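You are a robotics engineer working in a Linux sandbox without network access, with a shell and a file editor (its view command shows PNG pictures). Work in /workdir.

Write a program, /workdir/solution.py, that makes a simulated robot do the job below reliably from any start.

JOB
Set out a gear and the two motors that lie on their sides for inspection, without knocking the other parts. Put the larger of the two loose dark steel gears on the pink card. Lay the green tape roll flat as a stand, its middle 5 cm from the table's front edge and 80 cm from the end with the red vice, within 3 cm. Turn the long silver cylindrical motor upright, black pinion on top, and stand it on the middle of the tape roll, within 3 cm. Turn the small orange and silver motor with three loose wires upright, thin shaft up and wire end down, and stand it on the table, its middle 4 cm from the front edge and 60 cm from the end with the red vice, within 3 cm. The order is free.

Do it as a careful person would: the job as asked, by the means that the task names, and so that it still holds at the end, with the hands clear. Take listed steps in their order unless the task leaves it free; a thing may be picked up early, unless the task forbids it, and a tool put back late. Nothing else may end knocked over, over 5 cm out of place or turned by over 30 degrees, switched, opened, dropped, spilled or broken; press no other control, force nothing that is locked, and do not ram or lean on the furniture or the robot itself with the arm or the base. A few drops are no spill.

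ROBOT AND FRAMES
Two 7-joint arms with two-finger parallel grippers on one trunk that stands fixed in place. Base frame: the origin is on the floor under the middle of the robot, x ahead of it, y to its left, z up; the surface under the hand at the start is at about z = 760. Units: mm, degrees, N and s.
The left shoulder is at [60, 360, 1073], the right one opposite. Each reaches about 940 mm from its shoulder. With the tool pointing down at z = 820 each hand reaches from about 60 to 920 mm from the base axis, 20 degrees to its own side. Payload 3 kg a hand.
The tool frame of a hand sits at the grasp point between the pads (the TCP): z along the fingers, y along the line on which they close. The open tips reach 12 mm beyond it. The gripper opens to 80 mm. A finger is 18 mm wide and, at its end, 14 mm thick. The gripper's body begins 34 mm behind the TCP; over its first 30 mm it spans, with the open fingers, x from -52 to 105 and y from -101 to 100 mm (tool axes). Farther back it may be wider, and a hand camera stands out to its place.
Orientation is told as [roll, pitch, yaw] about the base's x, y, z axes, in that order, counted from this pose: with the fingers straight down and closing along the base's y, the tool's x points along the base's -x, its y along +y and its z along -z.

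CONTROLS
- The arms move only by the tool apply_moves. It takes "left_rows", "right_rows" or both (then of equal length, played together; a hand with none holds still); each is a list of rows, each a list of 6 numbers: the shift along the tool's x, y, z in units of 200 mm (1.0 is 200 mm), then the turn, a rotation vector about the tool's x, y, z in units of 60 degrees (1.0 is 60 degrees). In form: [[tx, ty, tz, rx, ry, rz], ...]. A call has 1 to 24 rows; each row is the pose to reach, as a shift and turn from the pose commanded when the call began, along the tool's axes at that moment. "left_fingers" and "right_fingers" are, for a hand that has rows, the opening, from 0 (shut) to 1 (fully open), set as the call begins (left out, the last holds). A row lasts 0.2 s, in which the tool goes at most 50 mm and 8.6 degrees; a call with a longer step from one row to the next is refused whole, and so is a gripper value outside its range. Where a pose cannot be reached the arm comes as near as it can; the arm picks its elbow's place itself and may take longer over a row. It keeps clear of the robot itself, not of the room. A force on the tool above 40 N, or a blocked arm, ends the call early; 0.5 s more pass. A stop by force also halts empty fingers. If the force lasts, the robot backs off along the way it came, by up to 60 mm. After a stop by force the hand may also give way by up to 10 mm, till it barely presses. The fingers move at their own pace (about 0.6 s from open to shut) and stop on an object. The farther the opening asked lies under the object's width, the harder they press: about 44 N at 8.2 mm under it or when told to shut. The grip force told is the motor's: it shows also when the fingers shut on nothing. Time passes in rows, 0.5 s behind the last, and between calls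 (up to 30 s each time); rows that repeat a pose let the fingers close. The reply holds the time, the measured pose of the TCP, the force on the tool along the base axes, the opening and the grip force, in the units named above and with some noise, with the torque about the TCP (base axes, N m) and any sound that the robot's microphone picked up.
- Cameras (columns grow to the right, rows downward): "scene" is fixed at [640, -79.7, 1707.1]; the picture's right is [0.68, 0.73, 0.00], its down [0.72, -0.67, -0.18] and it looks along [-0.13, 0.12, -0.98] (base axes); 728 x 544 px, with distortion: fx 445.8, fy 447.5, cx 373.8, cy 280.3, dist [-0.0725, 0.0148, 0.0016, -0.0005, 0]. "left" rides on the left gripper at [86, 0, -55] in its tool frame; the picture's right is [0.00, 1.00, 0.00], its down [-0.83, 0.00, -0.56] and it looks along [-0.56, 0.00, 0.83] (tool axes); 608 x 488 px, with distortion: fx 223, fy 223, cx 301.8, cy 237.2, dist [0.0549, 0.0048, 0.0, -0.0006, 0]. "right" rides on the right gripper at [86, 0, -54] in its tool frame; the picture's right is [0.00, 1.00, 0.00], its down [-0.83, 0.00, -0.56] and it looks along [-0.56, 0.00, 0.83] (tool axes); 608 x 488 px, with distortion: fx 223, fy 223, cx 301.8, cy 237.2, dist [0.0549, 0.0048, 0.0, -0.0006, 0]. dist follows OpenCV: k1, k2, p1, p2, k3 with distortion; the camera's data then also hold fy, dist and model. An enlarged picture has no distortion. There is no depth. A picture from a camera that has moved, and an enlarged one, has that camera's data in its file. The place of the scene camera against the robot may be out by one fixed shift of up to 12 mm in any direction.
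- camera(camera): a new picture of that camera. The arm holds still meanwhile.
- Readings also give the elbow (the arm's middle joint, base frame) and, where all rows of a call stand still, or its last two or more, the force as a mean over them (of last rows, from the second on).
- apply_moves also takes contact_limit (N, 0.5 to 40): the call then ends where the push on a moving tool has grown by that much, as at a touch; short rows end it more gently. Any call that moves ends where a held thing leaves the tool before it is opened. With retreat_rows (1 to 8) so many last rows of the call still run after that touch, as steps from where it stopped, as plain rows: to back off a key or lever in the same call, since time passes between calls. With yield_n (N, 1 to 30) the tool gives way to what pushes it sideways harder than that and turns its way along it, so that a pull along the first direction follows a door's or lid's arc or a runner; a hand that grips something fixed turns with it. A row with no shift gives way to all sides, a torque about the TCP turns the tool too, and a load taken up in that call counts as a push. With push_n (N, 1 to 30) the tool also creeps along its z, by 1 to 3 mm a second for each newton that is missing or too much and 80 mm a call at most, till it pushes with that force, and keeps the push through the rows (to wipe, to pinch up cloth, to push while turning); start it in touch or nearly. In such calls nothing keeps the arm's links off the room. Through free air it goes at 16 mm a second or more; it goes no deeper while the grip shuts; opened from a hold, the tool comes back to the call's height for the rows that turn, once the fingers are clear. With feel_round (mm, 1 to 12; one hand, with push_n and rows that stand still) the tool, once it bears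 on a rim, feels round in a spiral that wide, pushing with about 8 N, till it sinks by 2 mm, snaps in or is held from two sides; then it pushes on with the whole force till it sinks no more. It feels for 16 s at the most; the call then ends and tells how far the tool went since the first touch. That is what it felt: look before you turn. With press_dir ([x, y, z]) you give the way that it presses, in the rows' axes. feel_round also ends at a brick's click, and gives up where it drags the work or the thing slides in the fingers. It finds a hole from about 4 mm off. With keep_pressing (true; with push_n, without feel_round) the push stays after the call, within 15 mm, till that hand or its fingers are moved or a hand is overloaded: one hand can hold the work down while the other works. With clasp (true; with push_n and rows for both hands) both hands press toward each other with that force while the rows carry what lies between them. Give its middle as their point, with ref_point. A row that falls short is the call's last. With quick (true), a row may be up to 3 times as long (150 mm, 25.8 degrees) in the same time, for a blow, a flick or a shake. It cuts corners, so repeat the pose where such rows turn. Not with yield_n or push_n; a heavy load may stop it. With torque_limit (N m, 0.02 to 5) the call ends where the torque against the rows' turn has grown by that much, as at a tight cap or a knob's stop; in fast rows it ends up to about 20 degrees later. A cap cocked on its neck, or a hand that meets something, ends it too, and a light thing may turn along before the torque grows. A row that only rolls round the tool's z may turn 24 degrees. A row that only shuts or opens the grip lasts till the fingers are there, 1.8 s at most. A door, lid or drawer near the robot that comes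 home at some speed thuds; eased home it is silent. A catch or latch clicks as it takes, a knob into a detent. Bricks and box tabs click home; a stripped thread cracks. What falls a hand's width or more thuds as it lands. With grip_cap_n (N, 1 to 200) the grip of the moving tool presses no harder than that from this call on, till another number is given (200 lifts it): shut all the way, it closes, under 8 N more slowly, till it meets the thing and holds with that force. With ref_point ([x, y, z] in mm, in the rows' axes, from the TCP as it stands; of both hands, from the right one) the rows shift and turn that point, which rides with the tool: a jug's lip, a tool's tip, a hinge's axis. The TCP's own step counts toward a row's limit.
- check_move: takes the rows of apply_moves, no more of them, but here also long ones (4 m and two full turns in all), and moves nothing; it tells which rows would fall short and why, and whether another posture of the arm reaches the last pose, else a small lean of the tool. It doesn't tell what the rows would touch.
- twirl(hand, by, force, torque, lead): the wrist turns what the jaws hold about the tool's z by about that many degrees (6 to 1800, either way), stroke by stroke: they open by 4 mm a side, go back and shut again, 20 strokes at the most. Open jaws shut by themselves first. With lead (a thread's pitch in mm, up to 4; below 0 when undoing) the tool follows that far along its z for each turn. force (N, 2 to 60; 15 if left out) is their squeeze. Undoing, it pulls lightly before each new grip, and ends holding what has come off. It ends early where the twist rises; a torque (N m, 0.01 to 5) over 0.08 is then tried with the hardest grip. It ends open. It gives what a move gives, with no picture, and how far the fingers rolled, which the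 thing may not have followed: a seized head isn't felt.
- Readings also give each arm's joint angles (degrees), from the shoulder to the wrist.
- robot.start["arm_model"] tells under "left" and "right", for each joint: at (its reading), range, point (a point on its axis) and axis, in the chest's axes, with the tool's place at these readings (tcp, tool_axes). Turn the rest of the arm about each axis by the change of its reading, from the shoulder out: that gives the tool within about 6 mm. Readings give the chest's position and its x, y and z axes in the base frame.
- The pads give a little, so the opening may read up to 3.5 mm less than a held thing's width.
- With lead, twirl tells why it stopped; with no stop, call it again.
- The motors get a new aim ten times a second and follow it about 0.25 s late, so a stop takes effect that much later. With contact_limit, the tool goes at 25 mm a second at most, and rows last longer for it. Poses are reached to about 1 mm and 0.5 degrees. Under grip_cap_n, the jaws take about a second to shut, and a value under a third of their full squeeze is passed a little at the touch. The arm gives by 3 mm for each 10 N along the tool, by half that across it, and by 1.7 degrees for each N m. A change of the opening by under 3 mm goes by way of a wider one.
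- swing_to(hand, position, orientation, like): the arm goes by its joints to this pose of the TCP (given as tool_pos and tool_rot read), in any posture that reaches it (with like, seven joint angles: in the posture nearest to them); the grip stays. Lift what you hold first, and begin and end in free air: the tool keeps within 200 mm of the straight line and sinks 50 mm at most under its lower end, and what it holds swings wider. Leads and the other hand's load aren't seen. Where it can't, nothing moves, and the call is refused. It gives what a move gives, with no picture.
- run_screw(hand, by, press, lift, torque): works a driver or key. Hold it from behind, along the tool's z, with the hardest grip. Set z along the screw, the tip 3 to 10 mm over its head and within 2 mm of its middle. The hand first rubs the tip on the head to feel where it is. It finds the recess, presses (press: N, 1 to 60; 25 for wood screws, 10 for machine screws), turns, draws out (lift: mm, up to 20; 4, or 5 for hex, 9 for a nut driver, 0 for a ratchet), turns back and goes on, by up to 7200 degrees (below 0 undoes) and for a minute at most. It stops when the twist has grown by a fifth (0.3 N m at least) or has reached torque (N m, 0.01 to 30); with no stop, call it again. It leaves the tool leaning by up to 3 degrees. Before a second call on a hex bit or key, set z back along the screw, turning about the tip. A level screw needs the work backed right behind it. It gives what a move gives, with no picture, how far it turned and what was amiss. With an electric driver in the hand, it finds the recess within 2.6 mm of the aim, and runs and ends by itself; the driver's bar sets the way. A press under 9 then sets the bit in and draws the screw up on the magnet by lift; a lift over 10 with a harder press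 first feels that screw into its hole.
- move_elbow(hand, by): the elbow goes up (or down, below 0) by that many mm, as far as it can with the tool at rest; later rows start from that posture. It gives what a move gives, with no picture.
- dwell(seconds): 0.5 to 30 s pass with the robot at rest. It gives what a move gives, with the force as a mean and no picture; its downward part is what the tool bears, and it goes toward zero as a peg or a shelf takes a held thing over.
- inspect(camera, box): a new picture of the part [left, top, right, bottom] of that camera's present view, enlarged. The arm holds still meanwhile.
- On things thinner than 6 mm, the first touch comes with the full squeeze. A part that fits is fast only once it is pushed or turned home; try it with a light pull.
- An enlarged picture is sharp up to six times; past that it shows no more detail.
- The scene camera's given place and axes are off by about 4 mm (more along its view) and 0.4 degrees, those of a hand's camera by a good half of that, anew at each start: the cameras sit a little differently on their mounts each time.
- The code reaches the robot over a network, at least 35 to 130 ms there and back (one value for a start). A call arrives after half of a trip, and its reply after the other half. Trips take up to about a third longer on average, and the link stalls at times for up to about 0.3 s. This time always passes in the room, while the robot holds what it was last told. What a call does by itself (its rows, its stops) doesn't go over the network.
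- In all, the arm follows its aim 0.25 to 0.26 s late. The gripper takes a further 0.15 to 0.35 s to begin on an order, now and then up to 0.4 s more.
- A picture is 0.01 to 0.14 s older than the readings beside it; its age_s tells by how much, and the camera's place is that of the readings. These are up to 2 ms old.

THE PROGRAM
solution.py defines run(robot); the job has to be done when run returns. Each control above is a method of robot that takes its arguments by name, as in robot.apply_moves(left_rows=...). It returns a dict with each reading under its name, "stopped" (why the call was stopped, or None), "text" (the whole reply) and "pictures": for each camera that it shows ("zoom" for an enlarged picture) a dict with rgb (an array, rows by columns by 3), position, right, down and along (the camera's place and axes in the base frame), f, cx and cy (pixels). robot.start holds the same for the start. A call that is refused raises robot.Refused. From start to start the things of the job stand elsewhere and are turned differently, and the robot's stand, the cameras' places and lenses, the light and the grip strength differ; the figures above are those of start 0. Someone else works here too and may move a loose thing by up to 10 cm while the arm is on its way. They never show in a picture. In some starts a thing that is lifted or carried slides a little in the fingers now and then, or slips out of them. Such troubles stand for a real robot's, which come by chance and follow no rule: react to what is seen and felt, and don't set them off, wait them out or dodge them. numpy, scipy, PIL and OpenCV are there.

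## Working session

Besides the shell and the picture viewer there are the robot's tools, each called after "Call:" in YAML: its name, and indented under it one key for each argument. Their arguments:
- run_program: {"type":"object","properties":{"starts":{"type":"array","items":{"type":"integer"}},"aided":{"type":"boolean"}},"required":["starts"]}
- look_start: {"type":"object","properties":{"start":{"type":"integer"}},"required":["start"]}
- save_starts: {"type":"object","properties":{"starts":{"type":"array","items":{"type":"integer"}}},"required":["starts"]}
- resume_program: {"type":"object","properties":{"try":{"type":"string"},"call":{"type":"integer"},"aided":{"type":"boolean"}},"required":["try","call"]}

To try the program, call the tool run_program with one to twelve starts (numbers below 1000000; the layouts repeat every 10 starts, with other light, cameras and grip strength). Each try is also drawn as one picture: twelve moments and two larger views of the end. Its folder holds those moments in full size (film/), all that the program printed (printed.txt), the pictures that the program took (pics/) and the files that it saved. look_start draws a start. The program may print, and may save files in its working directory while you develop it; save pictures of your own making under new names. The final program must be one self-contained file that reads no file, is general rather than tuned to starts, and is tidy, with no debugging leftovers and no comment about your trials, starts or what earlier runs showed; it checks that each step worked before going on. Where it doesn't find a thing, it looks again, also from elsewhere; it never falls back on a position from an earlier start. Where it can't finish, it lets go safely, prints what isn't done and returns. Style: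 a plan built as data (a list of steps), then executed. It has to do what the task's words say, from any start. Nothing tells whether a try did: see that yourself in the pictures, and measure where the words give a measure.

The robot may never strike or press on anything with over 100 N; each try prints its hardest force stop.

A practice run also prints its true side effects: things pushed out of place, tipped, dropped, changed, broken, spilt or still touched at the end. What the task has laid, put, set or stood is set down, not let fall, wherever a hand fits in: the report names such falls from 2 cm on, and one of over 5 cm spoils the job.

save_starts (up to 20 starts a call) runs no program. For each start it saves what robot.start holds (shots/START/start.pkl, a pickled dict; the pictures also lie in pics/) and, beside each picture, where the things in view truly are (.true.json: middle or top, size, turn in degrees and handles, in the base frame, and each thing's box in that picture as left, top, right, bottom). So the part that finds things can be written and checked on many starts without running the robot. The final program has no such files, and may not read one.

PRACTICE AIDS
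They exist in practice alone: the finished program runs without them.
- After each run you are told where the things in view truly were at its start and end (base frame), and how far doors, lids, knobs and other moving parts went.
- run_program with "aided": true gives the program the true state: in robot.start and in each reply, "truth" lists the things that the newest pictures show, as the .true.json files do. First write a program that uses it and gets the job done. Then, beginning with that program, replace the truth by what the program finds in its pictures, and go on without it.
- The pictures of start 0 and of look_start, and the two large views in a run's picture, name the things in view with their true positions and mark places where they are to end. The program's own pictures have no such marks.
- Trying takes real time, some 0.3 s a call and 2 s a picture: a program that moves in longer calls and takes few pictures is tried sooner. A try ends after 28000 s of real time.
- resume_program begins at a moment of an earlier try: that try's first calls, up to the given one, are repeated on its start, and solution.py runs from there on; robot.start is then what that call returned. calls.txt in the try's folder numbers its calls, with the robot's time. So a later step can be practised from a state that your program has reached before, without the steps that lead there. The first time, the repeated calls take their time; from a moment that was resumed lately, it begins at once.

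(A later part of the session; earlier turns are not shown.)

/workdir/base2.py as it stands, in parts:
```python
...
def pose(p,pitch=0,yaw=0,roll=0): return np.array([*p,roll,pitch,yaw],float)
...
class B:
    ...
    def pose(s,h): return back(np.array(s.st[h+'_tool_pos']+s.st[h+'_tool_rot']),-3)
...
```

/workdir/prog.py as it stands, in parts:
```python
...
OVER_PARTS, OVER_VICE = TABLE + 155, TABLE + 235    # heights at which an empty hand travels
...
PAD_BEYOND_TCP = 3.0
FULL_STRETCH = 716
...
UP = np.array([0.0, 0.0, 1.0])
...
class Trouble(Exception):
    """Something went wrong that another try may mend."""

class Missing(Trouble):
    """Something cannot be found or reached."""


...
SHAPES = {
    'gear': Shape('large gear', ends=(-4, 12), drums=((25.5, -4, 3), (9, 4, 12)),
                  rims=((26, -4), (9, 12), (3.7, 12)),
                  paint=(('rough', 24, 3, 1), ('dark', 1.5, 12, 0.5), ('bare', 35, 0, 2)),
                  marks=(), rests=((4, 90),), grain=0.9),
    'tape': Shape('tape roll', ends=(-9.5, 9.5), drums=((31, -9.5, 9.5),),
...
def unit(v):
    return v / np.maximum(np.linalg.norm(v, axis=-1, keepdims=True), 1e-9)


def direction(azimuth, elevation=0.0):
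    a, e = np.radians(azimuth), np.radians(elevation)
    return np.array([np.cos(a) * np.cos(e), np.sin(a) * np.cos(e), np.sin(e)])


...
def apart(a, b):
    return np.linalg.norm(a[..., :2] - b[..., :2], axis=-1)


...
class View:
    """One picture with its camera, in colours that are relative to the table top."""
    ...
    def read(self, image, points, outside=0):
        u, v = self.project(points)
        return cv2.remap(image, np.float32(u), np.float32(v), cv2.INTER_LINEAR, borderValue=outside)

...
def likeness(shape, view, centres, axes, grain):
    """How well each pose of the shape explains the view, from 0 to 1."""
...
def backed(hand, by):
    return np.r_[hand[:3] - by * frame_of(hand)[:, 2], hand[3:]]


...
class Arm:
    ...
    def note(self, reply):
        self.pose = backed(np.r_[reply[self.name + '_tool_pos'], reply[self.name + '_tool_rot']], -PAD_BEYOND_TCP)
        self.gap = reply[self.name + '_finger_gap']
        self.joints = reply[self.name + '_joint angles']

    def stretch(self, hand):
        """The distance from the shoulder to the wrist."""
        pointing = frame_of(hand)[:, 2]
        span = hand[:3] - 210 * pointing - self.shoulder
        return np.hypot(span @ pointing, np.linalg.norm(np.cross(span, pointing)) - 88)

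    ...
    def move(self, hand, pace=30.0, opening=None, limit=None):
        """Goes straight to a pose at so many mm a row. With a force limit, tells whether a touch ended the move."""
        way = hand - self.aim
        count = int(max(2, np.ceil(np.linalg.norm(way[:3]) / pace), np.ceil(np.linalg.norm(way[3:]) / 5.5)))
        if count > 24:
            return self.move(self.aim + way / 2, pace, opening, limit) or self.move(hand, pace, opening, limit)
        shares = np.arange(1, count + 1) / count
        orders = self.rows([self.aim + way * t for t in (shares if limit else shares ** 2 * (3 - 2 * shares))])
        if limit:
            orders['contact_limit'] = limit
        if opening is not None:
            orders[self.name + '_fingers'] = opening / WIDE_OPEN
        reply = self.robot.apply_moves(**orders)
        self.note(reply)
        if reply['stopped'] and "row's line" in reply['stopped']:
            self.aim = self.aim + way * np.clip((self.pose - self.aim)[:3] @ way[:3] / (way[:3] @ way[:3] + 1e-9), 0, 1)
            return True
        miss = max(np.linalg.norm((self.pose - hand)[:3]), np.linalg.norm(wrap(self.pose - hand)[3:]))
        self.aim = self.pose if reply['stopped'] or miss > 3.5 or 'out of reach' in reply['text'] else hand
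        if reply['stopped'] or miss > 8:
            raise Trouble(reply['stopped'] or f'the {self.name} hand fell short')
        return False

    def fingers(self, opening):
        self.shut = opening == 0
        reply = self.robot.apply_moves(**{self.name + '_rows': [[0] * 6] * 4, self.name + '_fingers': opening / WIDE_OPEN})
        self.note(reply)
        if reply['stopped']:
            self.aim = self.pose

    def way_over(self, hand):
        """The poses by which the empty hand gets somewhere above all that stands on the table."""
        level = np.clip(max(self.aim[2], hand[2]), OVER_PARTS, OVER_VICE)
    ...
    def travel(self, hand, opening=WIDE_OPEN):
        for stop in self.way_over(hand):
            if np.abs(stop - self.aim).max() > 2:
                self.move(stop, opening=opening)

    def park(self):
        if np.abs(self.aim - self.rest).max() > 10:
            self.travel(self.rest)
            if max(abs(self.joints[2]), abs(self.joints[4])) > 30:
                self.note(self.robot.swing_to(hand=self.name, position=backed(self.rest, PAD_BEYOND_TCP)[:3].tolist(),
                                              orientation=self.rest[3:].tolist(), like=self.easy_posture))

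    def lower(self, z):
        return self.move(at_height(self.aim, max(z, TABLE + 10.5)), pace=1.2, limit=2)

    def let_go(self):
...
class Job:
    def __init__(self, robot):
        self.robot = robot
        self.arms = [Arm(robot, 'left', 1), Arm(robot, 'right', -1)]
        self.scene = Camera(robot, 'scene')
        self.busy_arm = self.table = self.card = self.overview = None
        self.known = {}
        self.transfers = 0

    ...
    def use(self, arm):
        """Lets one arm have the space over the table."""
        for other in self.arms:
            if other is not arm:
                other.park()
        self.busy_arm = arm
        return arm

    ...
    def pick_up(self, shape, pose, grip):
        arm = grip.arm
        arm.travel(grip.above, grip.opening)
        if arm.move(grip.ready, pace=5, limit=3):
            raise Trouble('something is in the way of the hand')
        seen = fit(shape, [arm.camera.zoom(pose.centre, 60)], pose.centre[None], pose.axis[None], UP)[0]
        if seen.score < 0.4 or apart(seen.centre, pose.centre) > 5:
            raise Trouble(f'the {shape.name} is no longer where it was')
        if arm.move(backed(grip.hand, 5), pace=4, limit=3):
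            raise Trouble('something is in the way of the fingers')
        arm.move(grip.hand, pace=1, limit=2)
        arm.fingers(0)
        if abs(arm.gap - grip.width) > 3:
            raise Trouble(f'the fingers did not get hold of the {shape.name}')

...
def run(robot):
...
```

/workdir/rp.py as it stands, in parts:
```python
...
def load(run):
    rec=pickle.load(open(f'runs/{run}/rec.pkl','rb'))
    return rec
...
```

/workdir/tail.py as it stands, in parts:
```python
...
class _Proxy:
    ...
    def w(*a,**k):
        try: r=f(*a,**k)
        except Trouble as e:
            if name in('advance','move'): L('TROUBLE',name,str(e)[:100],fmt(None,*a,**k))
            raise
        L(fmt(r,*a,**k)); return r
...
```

View /workdir/v/s.png

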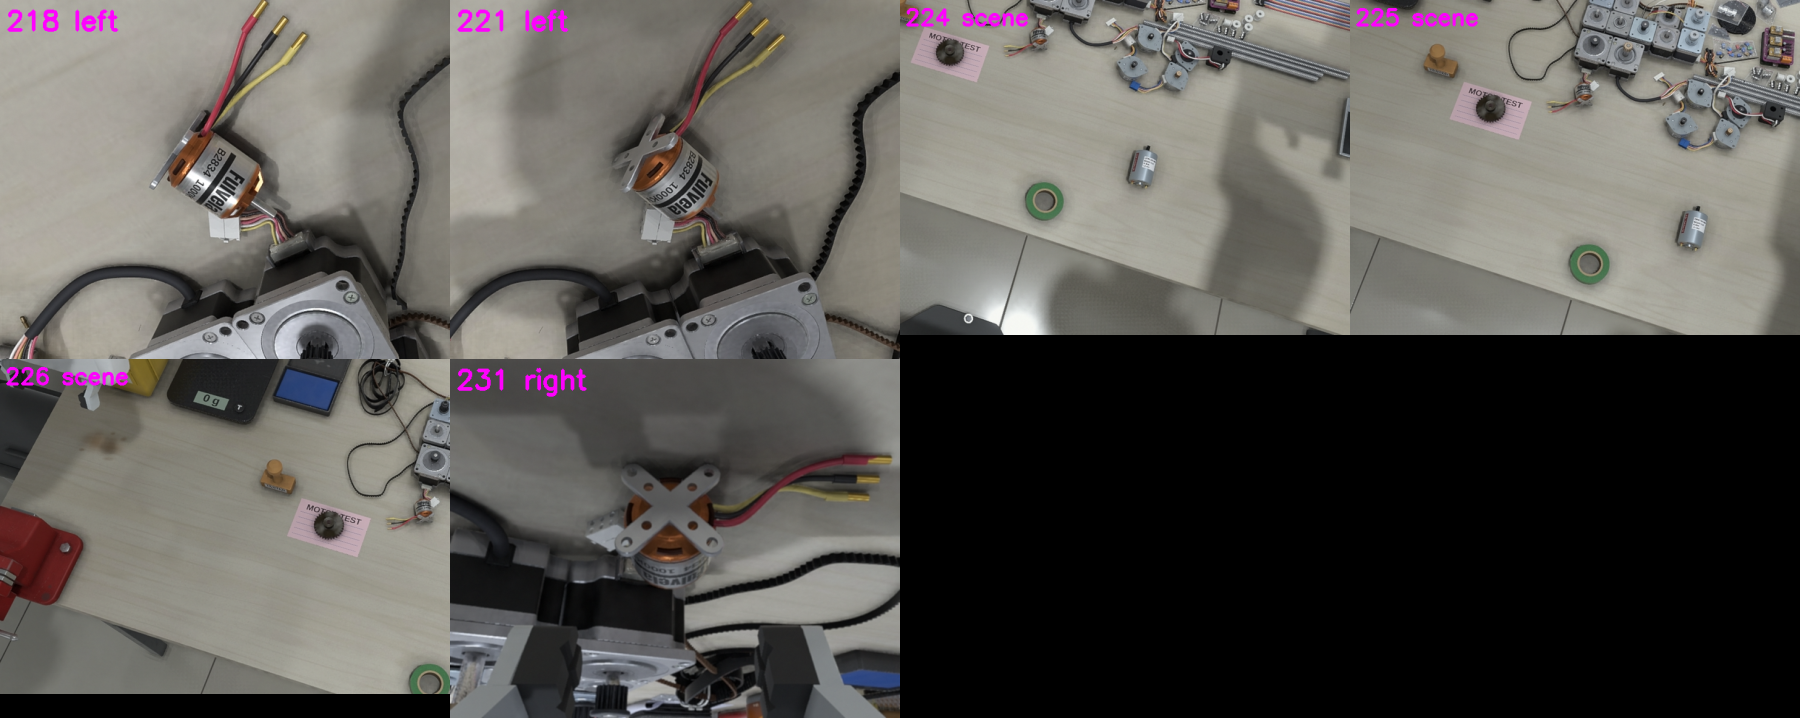

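```bash
cd /workdir; cat > lg.sh <<'E'
#!/bin/bash
# brief log
grep -v "^ *[0-9.]* #[0-9]*   " runs/$1/log.txt | grep -v "CAL\|CARD\|-> True" | sed 's/; the commanded.*measured o//; s/  */ /g' | cut -c1-${2:-170}
E
chmod +x lg.sh; ./lg.sh 011_start34 | sed -n 2,70p; echo; ./lg.sh 011_start30 | grep -B3 -A9 TROUBLE;  echo; ./lg.sh 011_start32 | grep -B3 -A9 "TROUBLE.*slipped"
```

```text
 40.3 #41 MEASURE large gear [ 743.5 -198. 764. ] az -4 el 90 s 0.38 from [ 738.6 -206.7 764. ]
 50.2 #49 MEASURE large gear [522.4 367.7 764. ] az 4 el 90 s 0.67 from [522.3 369.8 764. ]
 54.4 #52 WAY left cost 39.7 w 51 grip [522. 368. 772. 0. -22. 75.] via [582. 129. 784. 0. -22. 75.] place [670. 119. 772. 0. -22. 10.] room 38
 63.7 #57 PRE [522.7 366.2 764. ] az 11 el 90 s 0.61 [ 0.4 -1.5 0. ]
 73.1 #62 TROUBLE advance the load slipped in the fingers STEP gear card -> None
 74.1 #63 TROUBLE move stopped in row 2 (left hand): the held thing left the tool move left [541.7 287.8 783.2 0.1 -22. 75. ] [ 56 31 -40 138 -8 19 102] gap 16.9 
 87.0 #73 MEASURE large gear [542.9 291.8 764. ] az 6 el 90 s 0.68 from [542.2 287.6 775.4]
 99.5 #82 WAY right cost 1.6 w 51 grip [543. 292. 772. 0. -22. 75.] via [578. 205. 784. 0. -22. 70.] place [670. 120. 772. 0. -22. 70.] room 75
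 112.1 #88 PRE [543.8 291.3 764. ] az 21 el 90 s 0.52 [ 0.9 -0.5 0. ]
 120.6 #92 TROUBLE advance the load slipped in the fingers STEP gear card -> None
 121.7 #93 LOWER True to 760.0 at [544.1 291.6 784.6 -0.3 -22. 75. ] gap 16.8
 139.8 #105 MEASURE large gear [544.1 290.7 764. ] az 9 el 90 s 0.67 from [543.3 292. 776.4]
 148.2 #113 WAY right cost 1.5 w 51 grip [544. 291. 772. 0. -22. 75.] via [579. 205. 784. 0. -22. 70.] place [670. 120. 772. 0. -22. 70.] room 79
 160.7 #119 PRE [545.5 289.8 764. ] az 6 el 90 s 0.58 [ 1.4 -0.9 0. ]
 175.9 #128 LOWER True to 766.0 at [671.4 119.7 778.8 -0.4 -22. 70.2] gap 50.0
 179.2 #130 STEP gear card -> False
 185.9 #137 MEASURE large gear [672. 119.8 764. ] az -9 el 90 s 0.62 from [670. 120. 764.]
 203.3 #152 MEASURE tape roll [ 504.9 -301.3 769.5] az -3 el 90 s 0.82 from [ 502. -302.2 769.5]
 203.3 #152 WAY right cost 0.2 w 62 grip [ 505. -301. 772. 0. 0. 15.] via [ 543. -166. 784. 0. 0. 30.] place [ 458. -122. 772. 0. 0. 30.] room 211
 209.5 #157 PRE [ 504.8 -301.6 769.5] az 1 el 90 s 0.81 [-0.1 -0.3 0. ]
 225.6 #166 LOWER True to 766.0 at [ 459.1 -122.3 772.3 -0.2 -0.3 30.1] gap 59.3
 228.8 #168 STEP tape (50, 800) -> False
 234.6 #175 MEASURE tape roll [ 459.2 -122.9 769.5] az 6 el 90 s 0.80 from [ 458. -122. 769.5]
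 252.9 #191 MEASURE long motor [723.7 -81.4 778.5] az 1 el 0 s 0.53 from [723.5 -81.7 778.5]
 252.9 #191 WAY right cost 11.6 w 37 grip [724. -81. 778. 0. -12. 1.] via [670. -90. 790. 0. -12. 1.] place [ 560. -250. 778. 0. -12. 0.] room 55
 261.1 #196 PRE [722.2 -80.9 778.5] az 1 el 0 s 0.58 [-1.5 0.4 0. ]
 277.7 #205 LOWER True to 772.5 at [ 560.9 -251. 779.4 0. -12.3 0.2] gap 36.7
 281.0 #207 STEP long open -> False
 287.1 #214 MEASURE long motor [ 560.5 -251. 778.5] az 1 el 0 s 0.54 from [ 560. -250. 778.5]
 304.2 #228 MEASURE small motor [757.2 -0.4 772.7] az 87 el -2 s 0.55 from [755.1 -0.7 774.5]
 311.6 #230 WAY left cost 3.0 w 48 grip [757. -0. 777. 0. -24. -3.] via [665. -25. 791. 0. -24. -39.] place [580. -10. 779. 0. -24. -75.] room 35
 320.3 #235 PRE [756.6 -0.1 772.7] az 90 el -2 s 0.58 [-0.6 0.3 0. ]
 337.1 #244 LOWER True to 772.8 at [581.3 -9.4 776.8 0.2 -24.2 -75.1] gap 48.0
 340.4 #246 STEP small (40, 600) -> False
 347.3 #253 MEASURE small motor [578.2 -7.3 774.5] az 17 el 0 s 0.50 from [580. -10. 774.5]
 355.5 #258 WAY left cost 0.6 w 28 grip [578. -7. 777. 0. 45. 17.] via [556. 53. 802. 0. -45. 20.] place [446. 77. 781. 0. -45. 20.] room 128
 365.5 #263 PRE [578.8 -7.7 774.5] az 17 el 0 s 0.61 [ 0.6 -0.3 0. ]
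 382.0 #273 INHAND [450. 78.4 796.9] az 22 el 84 s 0.56 expected [449.4 78.2 800.8] az 79 el 90 s 0.00
 386.6 #274 LOWER True to 774.4 at [446.8 78.4 785.5 -0.2 -45.2 20.1] gap 26.7
 389.9 #276 STEP small (40, 600) -> False
 398.1 #283 MEASURE small motor [448.8 78.7 781. ] az -4 el 90 s 0.51 from [448. 78. 781.]
 417.7 #293 MEASURE tape roll [ 459.1 -123.1 769.5] az 1 el 90 s 0.80 from [ 459.2 -122.9 769.5]
 424.7 #299 MEASURE long motor [ 560. -250.9 778.5] az 1 el 0 s 0.54 from [ 560.5 -251. 778.5]
 430.2 #304 WAY right cost 0.1 w 37 grip [ 560. -251. 778. 0. 45. 1.] via [ 494. -166. 817. 0. -45. -40.] place [ 459. -123. 805. 0. -45. -40.] room 131
 438.4 #309 PRE [ 560.7 -251. 778.5] az 0 el 0 s 0.68 [ 0.7 -0.1 0. ]
 450.2 #315 TROUBLE move stopped in row 6 (right hand): the held thing left the tool; the commanded pose is now the measured move right [ 516.1 -195.8 810.8 0.1 -12.7 -25
 450.2 #315 TROUBLE advance stopped in row 6 (right hand): the held thing left the tool; the commanded pose is now the measured STEP long tape -> None
 460.8 #324 MEASURE tape roll [ 459. -123.1 769.5] az -3 el 90 s 0.79 from [ 459.1 -123.1 769.5]
 467.5 #330 MEASURE long motor [ 554.4 -201. 778.5] az -10 el 0 s 0.48 from [ 516.1 -195.2 811.7]
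 473.9 #336 MEASURE long motor [ 554.2 -201. 778.5] az -11 el 0 s 0.53 from [ 554.4 -201. 778.5]
 481.5 #342 WAY right cost 0.2 w 37 grip [ 554. -201. 778. 0. 45. -11.] via [ 494. -166. 817. 0. -45. -40.] place [ 459. -123. 805. 0. -45. -40.] room 92
 489.9 #347 PRE [ 554.3 -200.8 778.5] az -11 el 0 s 0.67 [0. 0.2 0. ]
 512.1 #359 INHAND [ 459.1 -123.6 815.9] az -48 el 89 s 0.47 expected [ 458.6 -123.2 816.2] az -130 el 90 s 0.00
 516.4 #361 LOWER True to 798.8 at [ 458.6 -121.9 804.5 0.1 -45.5 -40.1] gap 36.9
 519.7 #363 STEP long tape -> False
 535.6 #373 MEASURE tape roll [ 459.2 -123. 769.5] az 8 el 90 s 0.56 from [ 459. -123.1 769.5]
 541.0 #379 MEASURE long motor [ 459.5 -122.1 805. ] az 5 el 90 s 0.61 from [ 459. -123.1 804.6]
 548.8 #385 MEASURE large gear [672.2 119.9 764. ] az -2 el 90 s 0.62 from [672. 119.8 764. ]
 557.2 #393 MEASURE tape roll [ 459.1 -122.8 769.5] az -4 el 90 s 0.57 from [ 459.2 -123. 769.5]
 562.7 #399 MEASURE long motor [ 459.5 -122.2 805. ] az 3 el 90 s 0.62 from [ 459.5 -122.1 805. ]
 571.6 #405 MEASURE small motor [449.3 78.2 781. ] az 14 el 90 s 0.54 from [448.8 78.7 781. ]
 579.2 #411 MEASURE tape roll [ 459.2 -123.1 769.5] az 3 el 90 s 0.55 from [ 459.1 -122.8 769.5]
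 584.6 #417 MEASURE long motor [ 459.3 -122.2 805. ] az -2 el 90 s 0.63 from [ 459.5 -122.2 805. ]
 595.0 #420 END cpu 62

 280.2 #217 MEASURE small motor [657.6 268.4 774.5] az 32 el 0 s 0.54 from [660. 270. 774.5]
 284.7 #221 WAY left cost 0.3 w 28 grip [658. 268. 777. 0. 45. 32.] via [655. 63. 802. 0. -45. 20.] place [545. 28. 781. 0. -45. 20.] room 159
 292.1 #226 PRE [658. 268. 774.5] az 32 el 0 s 0.63 [ 0.4 -0.4 0. ]
 304.9 #233 TROUBLE advance the load slipped in the fingers STEP small (40, 600) -> None
 316.7 #243 MEASURE small motor [671.8 88.8 781. ] az -2 el 90 s 0.57 from [657. 64.7 801.1]
 326.0 #250 MEASURE small motor [671.5 88.5 781. ] az -2 el 90 s 0.53 from [671.8 88.8 781. ]
 335.2 #256 WAY left cost 1.3 w 28 grip [672. 89. 781. 0. 0. -45.] via [657. 39. 793. 0. 0. -40.] place [547. 29. 781. 0. 0. -40.] room 52
 343.4 #261 PRE [672.3 89.1 781. ] az -3 el 90 s 0.56 [0.7 0.6 0. ]
 357.6 #269 LOWER True to 775.0 at [548.8 28.8 780.1 -0.1 0.1 -39.7] gap 27.1
 360.7 #271 STEP small (40, 600) -> False
 366.9 #279 MEASURE small motor [549.5 28.3 781. ] az -1 el 90 s 0.55 from [547. 29. 781.]
 382.4 #289 MEASURE tape roll [ 556.3 -170.7 769.5] az 3 el 90 s 0.72 from [ 556.6 -170.6 769.5]
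 387.4 #295 MEASURE long motor [ 620. -331. 778.5] az 1 el 0 s 0.53 from [ 619.7 -331.1 778.5]

 219.7 #186 MEASURE small motor [857.1 0.7 774.5] az 88 el 0 s 0.52 from [854.8 -0.7 774.5]
 226.9 #188 WAY left cost 11.8 w 48 grip [857. 1. 777. 0. -32. -2.] via [695. -64. 789. 0. -32. -2.] place [660. 190. 777. 0. -32. -60.] room 38
 235.8 #193 PRE [855.1 0.3 774.5] az 90 el 0 s 0.61 [-1.9 -0.4 0. ]
 244.0 #197 TROUBLE advance the load slipped in the fingers STEP small (40, 600) -> None
 244.9 #198 LOWER True to 760.0 at [857.7 1.7 790.3 0.2 -32.3 -1.9] gap 31.3
 255.0 #207 MEASURE small motor [842.3 5.5 774.5] az 100 el 0 s 0.59 from [857. 0.8 787.5]
 262.6 #212 WAY left cost 11.9 w 48 grip [842. 5. 777. 0. -32. 10.] via [720. -60. 789. 0. -32. 10.] place [660. 190. 777. 0. -32. -60.] room 55
 272.5 #217 PRE [842.4 5.4 774.5] az 102 el 0 s 0.60 [ 0.1 -0.1 0. ]
 289.7 #227 LOWER True to 771.0 at [660.8 190.3 783.1 0. -32. -59.8] gap 47.9
 292.7 #229 STEP small (40, 600) -> False
 299.5 #236 MEASURE small motor [658.5 188.7 774.5] az 31 el 0 s 0.54 from [660. 190. 774.5]
 308.2 #242 WAY left cost 0.5 w 28 grip [658. 189. 777. 0. 45. 31.] via [656. 111. 802. 0. -45. 20.] place [546. 76. 781. 0. -45. 20.] room 150
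 316.3 #247 PRE [660.1 189.1 774.5] az 31 el 0 s 0.64 [1.6 0.4 0. ]
```

```bash
cd /workdir; nproc; cp prog.py prog011.py; cat > replay.py <<'E'
"""replay.py PROG RUN : replays a recording, saves the cases of fit (single start) and measure"""
import sys, importlib, pickle, numpy as np, cv2
from rp import load
cv2.setNumThreads(1)
P=importlib.import_module(sys.argv[1]); rec=load(sys.argv[2])
def dec(o):
    o=dict(o)
    if 'pictures' in o: o['pictures']={c:dict(p,rgb=cv2.imdecode(p['rgb'],1),png=p['rgb']) for c,p in o['pictures'].items()}
    return o
class R:
    class Refused(Exception): pass
    def __init__(s): s.i=0; s.start=dec(rec[0][2])
    def __getattr__(s,n):
        def f(**k):
            s.i+=1; m,kk,o=rec[s.i]
            assert m==n,(s.i,m,n)
            if 'refused' in o: raise s.Refused(o['refused'])
            return dec(o)
        return f
cases=[]
vi=P.View.__init__
def init(s,picture,focus,tint=None,shift=0.0):
    vi(s,picture,focus,tint,shift); s.args=({k:v for k,v in picture.items() if k!='rgb'},focus,tint,shift)
P.View.__init__=init
f0,m0=P.fit,P.measure
def fit(sh,v,c,a,*x,**k):
    r=f0(sh,v,c,a,*x,**k)
    if len(c)==1: cases.append(('pre',sh.name,[w.args for w in v],(c[0],a[0]),(r[0].centre,r[0].axis,r[0].score),rob.i))
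    return r
def measure(sh,v,n,**k):
    r=m0(sh,v,n,**k); cases.append(('measure',sh.name,[w.args for w in v],n,(r.centre,r.axis,r.score),rob.i)); return r
P.fit,P.measure=fit,measure
rob=R()
try: P.run(rob)
except AssertionError as e: print('diverged',e)
pickle.dump(cases,open(f'runs/{sys.argv[2]}/cases.pkl','wb')); print(sys.argv[2],len(cases),rob.i,len(rec))
E
export OMP_NUM_THREADS=1 OPENBLAS_NUM_THREADS=1; for r in 010_start20 010_start25 011_start3{0,1,2,3,4,6}; do echo $r; done | timeout 560 xargs -P 4 -I{} sh -c "python replay.py prog011 {} | tail -1"
```

```text
2
011_start31 28 340 341
010_start20 28 342 343
010_start25 28 348 349
011_start30 30 388 389
011_start33 25 362 363
011_start32 30 367 368
011_start34 34 419 420
011_start36 47 660 661
```

```bash
cd /workdir; cat > t11.py <<'E'
import pickle,glob,cv2,numpy as np
from prog import *
np.set_printoptions(precision=2,suppress=True,linewidth=200)
N={s.name:s for s in SHAPES.values()}
def mk(a):
    p=dict(a[0]); p['rgb']=cv2.imdecode(p['png'],1); return View(p,*a[1:])
def stay(sh,v,c,a):
    off=np.mgrid[-3:3.1:.5,-3:3.1:.5,-4:4.1:2].reshape(3,-1).T
    cs=c+off*[1,1,0]; ax=unit(a+np.radians(off[:,2:])*np.cross(UP,a))
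    return likeness(sh,v,cs,ax,sh.grain).max()
for f in sorted(glob.glob('runs/01*/cases.pkl')):
    for k,n,va,(*x,),res,i in pickle.load(open(f,'rb')):
        if k!='pre': continue
        sh=N[n]; v=mk(va[0]); c,a=x
        s=stay(sh,v,c,a)
        sim=[max(stay(sh,v,c+d*direction(t),a) for t in range(0,360,45)) for d in (8,15,30)]
        print(f[5:16],i,n[:5],'free %.2f d %.1f stay %.2f'%(res[2],apart(res[0],c),s),np.array(sim))
E
python t11.py
```

```text
010_start20 45 large free 0.22 d 4.6 stay 0.21 [0.24 0.25 0.26]
010_start20 76 large free 0.62 d 0.4 stay 0.61 [0.38 0.28 0.26]
010_start20 115 tape  free 0.80 d 0.7 stay 0.78 [0.45 0.3  0.12]
010_start20 154 long  free 0.59 d 1.6 stay 0.59 [0.49 0.47 0.3 ]
010_start20 191 small free 0.59 d 0.3 stay 0.58 [0.46 0.4  0.33]
010_start20 224 small free 0.62 d 1.5 stay 0.60 [0.49 0.31 0.21]
010_start20 270 long  free 0.67 d 0.8 stay 0.67 [0.46 0.41 0.29]
010_start25 47 large free 0.24 d 5.1 stay 0.24 [0.24 0.26 0.26]
010_start25 78 large free 0.62 d 0.2 stay 0.62 [0.44 0.33 0.26]
010_start25 119 tape  free 0.78 d 0.6 stay 0.77 [0.44 0.31 0.11]
010_start25 160 long  free 0.59 d 1.2 stay 0.57 [0.48 0.44 0.3 ]
010_start25 199 small free 0.61 d 0.9 stay 0.59 [0.48 0.4  0.26]
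010_start25 230 small free 0.64 d 1.0 stay 0.61 [0.49 0.36 0.21]
010_start25 277 long  free 0.67 d 0.3 stay 0.66 [0.47 0.38 0.31]
011_start30 47 large free 0.66 d 0.7 stay 0.66 [0.4  0.32 0.25]
011_start30 86 tape  free 0.78 d 0.3 stay 0.77 [0.43 0.29 0.11]
011_start30 126 long  free 0.59 d 2.0 stay 0.58 [0.47 0.43 0.31]
011_start30 164 small free 0.52 d 1.1 stay 0.52 [0.45 0.39 0.34]
011_start30 198 small free 0.61 d 1.0 stay 0.60 [0.5  0.36 0.26]
011_start30 225 small free 0.63 d 0.5 stay 0.63 [0.53 0.33 0.22]
011_start30 260 small free 0.56 d 0.9 stay 0.54 [0.37 0.34 0.16]
011_start30 304 long  free 0.67 d 0.6 stay 0.65 [0.43 0.4  0.32]
011_start31 46 large free 0.60 d 0.3 stay 0.59 [0.41 0.31 0.27]
011_start31 84 tape  free 0.06 d 15.3 stay 0.00 [0.06 0.06 0.14]
011_start31 111 tape  free 0.78 d 0.4 stay 0.76 [0.44 0.31 0.12]
011_start31 149 long  free 0.62 d 1.3 stay 0.61 [0.47 0.45 0.29]
011_start31 186 small free 0.60 d 0.6 stay 0.59 [0.46 0.4  0.34]
011_start31 215 small free 0.60 d 1.3 stay 0.58 [0.51 0.38 0.23]
011_start31 265 long  free 0.63 d 0.2 stay 0.62 [0.43 0.4  0.31]
011_start32 45 large free 0.22 d 3.9 stay 0.22 [0.24 0.24 0.28]
011_start32 76 large free 0.60 d 0.4 stay 0.59 [0.39 0.33 0.28]
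011_start32 114 tape  free 0.80 d 0.7 stay 0.77 [0.45 0.31 0.09]
011_start32 152 long  free 0.62 d 0.3 stay 0.58 [0.47 0.46 0.31]
011_start32 192 small free 0.61 d 2.0 stay 0.59 [0.46 0.4  0.29]
011_start32 216 small free 0.60 d 0.2 stay 0.59 [0.48 0.42 0.36]
011_start32 246 small free 0.64 d 1.6 stay 0.63 [0.52 0.28 0.21]
011_start32 292 long  free 0.62 d 1.0 stay 0.61 [0.41 0.34 0.28]
011_start33 46 large free 0.66 d 0.4 stay 0.65 [0.42 0.29 0.29]
011_start33 83 tape  free 0.81 d 0.3 stay 0.78 [0.44 0.3  0.12]
011_start33 121 long  free 0.63 d 2.2 stay 0.59 [0.49 0.46 0.3 ]
011_start33 161 small free 0.59 d 0.4 stay 0.58 [0.47 0.39 0.25]
011_start33 185 small free 0.57 d 0.8 stay 0.56 [0.47 0.41 0.28]
011_start33 216 small free 0.57 d 2.3 stay 0.60 [0.49 0.34 0.21]
011_start33 262 long  free 0.70 d 0.8 stay 0.67 [0.46 0.42 0.28]
011_start34 56 large free 0.61 d 1.6 stay 0.61 [0.4  0.36 0.27]
011_start34 87 large free 0.52 d 1.0 stay 0.52 [0.35 0.26 0.2 ]
011_start34 118 large free 0.58 d 1.7 stay 0.58 [0.41 0.31 0.25]
011_start34 156 tape  free 0.81 d 0.3 stay 0.79 [0.45 0.29 0.12]
011_start34 195 long  free 0.58 d 1.6 stay 0.59 [0.46 0.41 0.29]
011_start34 234 small free 0.58 d 0.6 stay 0.56 [0.5  0.4  0.33]
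011_start34 262 small free 0.61 d 0.7 stay 0.60 [0.45 0.33 0.2 ]
011_start34 308 long  free 0.68 d 0.7 stay 0.66 [0.43 0.37 0.34]
011_start34 346 long  free 0.67 d 0.2 stay 0.65 [0.41 0.37 0.23]
011_start36 45 large free 0.64 d 0.2 stay 0.64 [0.4  0.33 0.27]
011_start36 78 large free 0.61 d 0.3 stay 0.60 [0.4  0.28 0.24]
011_start36 120 tape  free 0.81 d 2.4 stay 0.78 [0.49 0.32 0.11]
011_start36 159 long  free 0.64 d 0.3 stay 0.60 [0.52 0.43 0.31]
011_start36 199 small free 0.59 d 1.1 stay 0.58 [0.43 0.38 0.27]
011_start36 231 small free 0.40 d 11.4 stay 0.40 [0.41 0.4  0.36]
011_start36 251 small free 0.40 d 7.1 stay 0.39 [0.4  0.4  0.36]
011_start36 269 small free 0.42 d 11.7 stay 0.40 [0.4  0.4  0.36]
011_start36 288 small free 0.41 d 7.5 stay 0.40 [0.42 0.38 0.36]
011_start36 307 small free 0.40 d 10.5 stay 0.41 [0.39 0.38 0.36]
011_start36 326 small free 0.41 d 8.7 stay 0.40 [0.4  0.38 0.36]
011_start36 348 small free 0.39 d 6.9 stay 0.40 [0.41 0.38 0.35]
011_start36 366 small free 0.41 d 0.3 stay 0.41 [0.41 0.37 0.36]
011_start36 401 small free 0.57 d 2.4 stay 0.61 [0.47 0.35 0.23]
011_start36 580 long  free 0.64 d 1.1 stay 0.62 [0.4  0.27 0.22]
```

```bash
cd /workdir; python - <<'E'
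s=open('prog.py').read()
def rep(a,b):
    global s
    assert s.count(a)==1,(s.count(a),a)
    s=s.replace(a,b)
rep('''    def park(self):
        if np.abs(self.aim - self.rest).max() > 10:
            self.travel(self.rest)
            if max(abs(self.joints[2]), abs(self.joints[4])) > 30:
                self.note(self.robot.swing_to(hand=self.name, position=backed(self.rest, PAD_BEYOND_TCP)[:3].tolist(),
                                              orientation=self.rest[3:].tolist(), like=self.easy_posture))
''','''    def park(self):
        """Takes the hand out of the way, and unwinds an arm that has become twisted."""
        if np.abs(self.aim - self.rest).max() > 10:
            with suppress(OutOfReach):
                self.travel(self.rest)
        if self.pose[2] > OVER_PARTS - 15 and (self.twist > 30 or apart(self.pose, self.rest) > 20):
            self.note(self.robot.swing_to(hand=self.name, position=backed(self.rest, PAD_BEYOND_TCP)[:3].tolist(),
                                          orientation=self.rest[3:].tolist(), like=self.easy_posture))
            self.aim = self.pose
''')
rep('''        self.joints = reply[self.name + '_joint angles']
''','''        self.joints = reply[self.name + '_joint angles']
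        self.twist = max(abs(self.joints[2]), abs(self.joints[4]))
''')
rep('''        if reply['stopped'] or miss > 8:
            raise Trouble(reply['stopped'] or f'the {self.name} hand fell short')
''','''        if reply['stopped']:
            raise Trouble(reply['stopped'])
        if miss > 8:
            raise OutOfReach(f'the {self.name} hand fell short')
''')
rep('''class Missing(Trouble):''','''class OutOfReach(Trouble):
    """An arm did not get to a pose from its present posture."""


class Missing(Trouble):''')
rep('''            if other is not arm:
                other.park()''','''            if other is not arm or (arm.twist > 45 and not arm.shut):
                other.park()''')
rep('''        if seen.score < 0.4 or apart(seen.centre, pose.centre) > 5:
            raise Trouble(f'the {shape.name} is no longer where it was')
''','''        confirmed = self.doubted is not None and apart(self.doubted, pose.centre) < 4
        if seen.score < 0.34 or (not confirmed and (seen.score < 0.47 or apart(seen.centre, pose.centre) > 5)):
            self.doubted = pose.centre
            raise Trouble(f'the {shape.name} is not seen where it was')
''')
rep("self.busy_arm = self.table = self.card = self.overview = None","self.busy_arm = self.table = self.card = self.overview = self.doubted = None")
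open('prog.py','w').write(s)
E
grep -h swing runs/011_*/log.txt | head; cat prog.py tail.py > solution.py; grep -n "swing" -A2 runs/011_start30/log.txt | head -12
```

```text
 231.9 #181   swing [-0.5, 16.9, -11.9, 92.2, -1.9, 95.6, -12.5] None
 509.4 #389   swing [-0.1, 16.9, -12.4, 92.2, -1.6, 95.6, -12.3] None
 300.5 #241   swing [-0.2, 16.9, -12.3, 92.2, -1.7, 95.6, -12.3] None
 423.5 #341   swing [-0.1, 16.9, -12.3, 92.1, -1.8, 95.6, -12.3] None
 308.2 #239   swing [-3.6, 16.8, -8.3, 92.0, -2.5, 95.7, -11.8] None
 362.8 #276   swing [-2.9, 17.0, -9.1, 91.8, -2.6, 96.0, -11.8] None
 485.1 #368   swing [0.2, 16.9, -12.6, 92.1, -1.9, 95.6, -12.2] None
 289.3 #209   swing [-0.3, 17.1, -12.2, 91.9, -1.7, 95.9, -12.4] None
 341.1 #240   swing [0.0, 17.1, -12.5, 91.9, -1.7, 95.8, -12.6] None
 507.4 #363   swing [-2.4, 17.1, -9.7, 91.8, -2.2, 96.0, -12.1] None
213: 231.9 #181   swing [-0.5, 16.9, -11.9, 92.2, -1.9, 95.6, -12.5] None
214- 235.5 #182   move left [575.9 192.7 994.8  -0.2   5.1 -18.2] [ 16   6   2 121   0  58   0] gap 80.0 
215- 236.6 #183   move left [575.4 193.8 913.8  -0.2   5.1 -18.2] [ 15  14   2 124  -1  47   0] gap 80.0 
--
444: 509.4 #389   swing [-0.1, 16.9, -12.4, 92.2, -1.6, 95.6, -12.3] None
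445- 509.4 #389 END cpu 62
```

```bash
cd /workdir; cat > ed.py <<'E'
class Ed:
    def __init__(s,f='prog.py'): s.f=f; s.t=open(f).read()
    def __call__(s,a,b):
        assert s.t.count(a)==1,(s.t.count(a),a)
        s.t=s.t.replace(a,b)
    def save(s):
        compile(s.t,s.f,'exec'); open(s.f,'w').write(s.t)
        open('solution.py','w').write(open('prog.py').read()+open('tail.py').read())
E
python - <<'E'
from ed import Ed
r=Ed()
r('''            self.note(self.robot.swing_to(hand=self.name, position=backed(self.rest, PAD_BEYOND_TCP)[:3].tolist(),
                                          orientation=self.rest[3:].tolist(), like=self.easy_posture))
            self.aim = self.pose
''','''            reply = self.robot.swing_to(hand=self.name, position=backed(self.rest, PAD_BEYOND_TCP)[:3].tolist(),
                                        orientation=self.rest[3:].tolist(), like=self.easy_posture)
            self.note(reply)
            self.aim = self.pose if reply['stopped'] else self.rest
''')
r('''            arm.travel(next((hand for hand in hands if arm.stretch(hand) < FULL_STRETCH - 25), hands[-1]))
''','''            with suppress(OutOfReach):
                arm.travel(next((hand for hand in hands if arm.stretch(hand) < FULL_STRETCH - 25), hands[-1]))
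''')
r.save()
E
```

```text
(no output)
```

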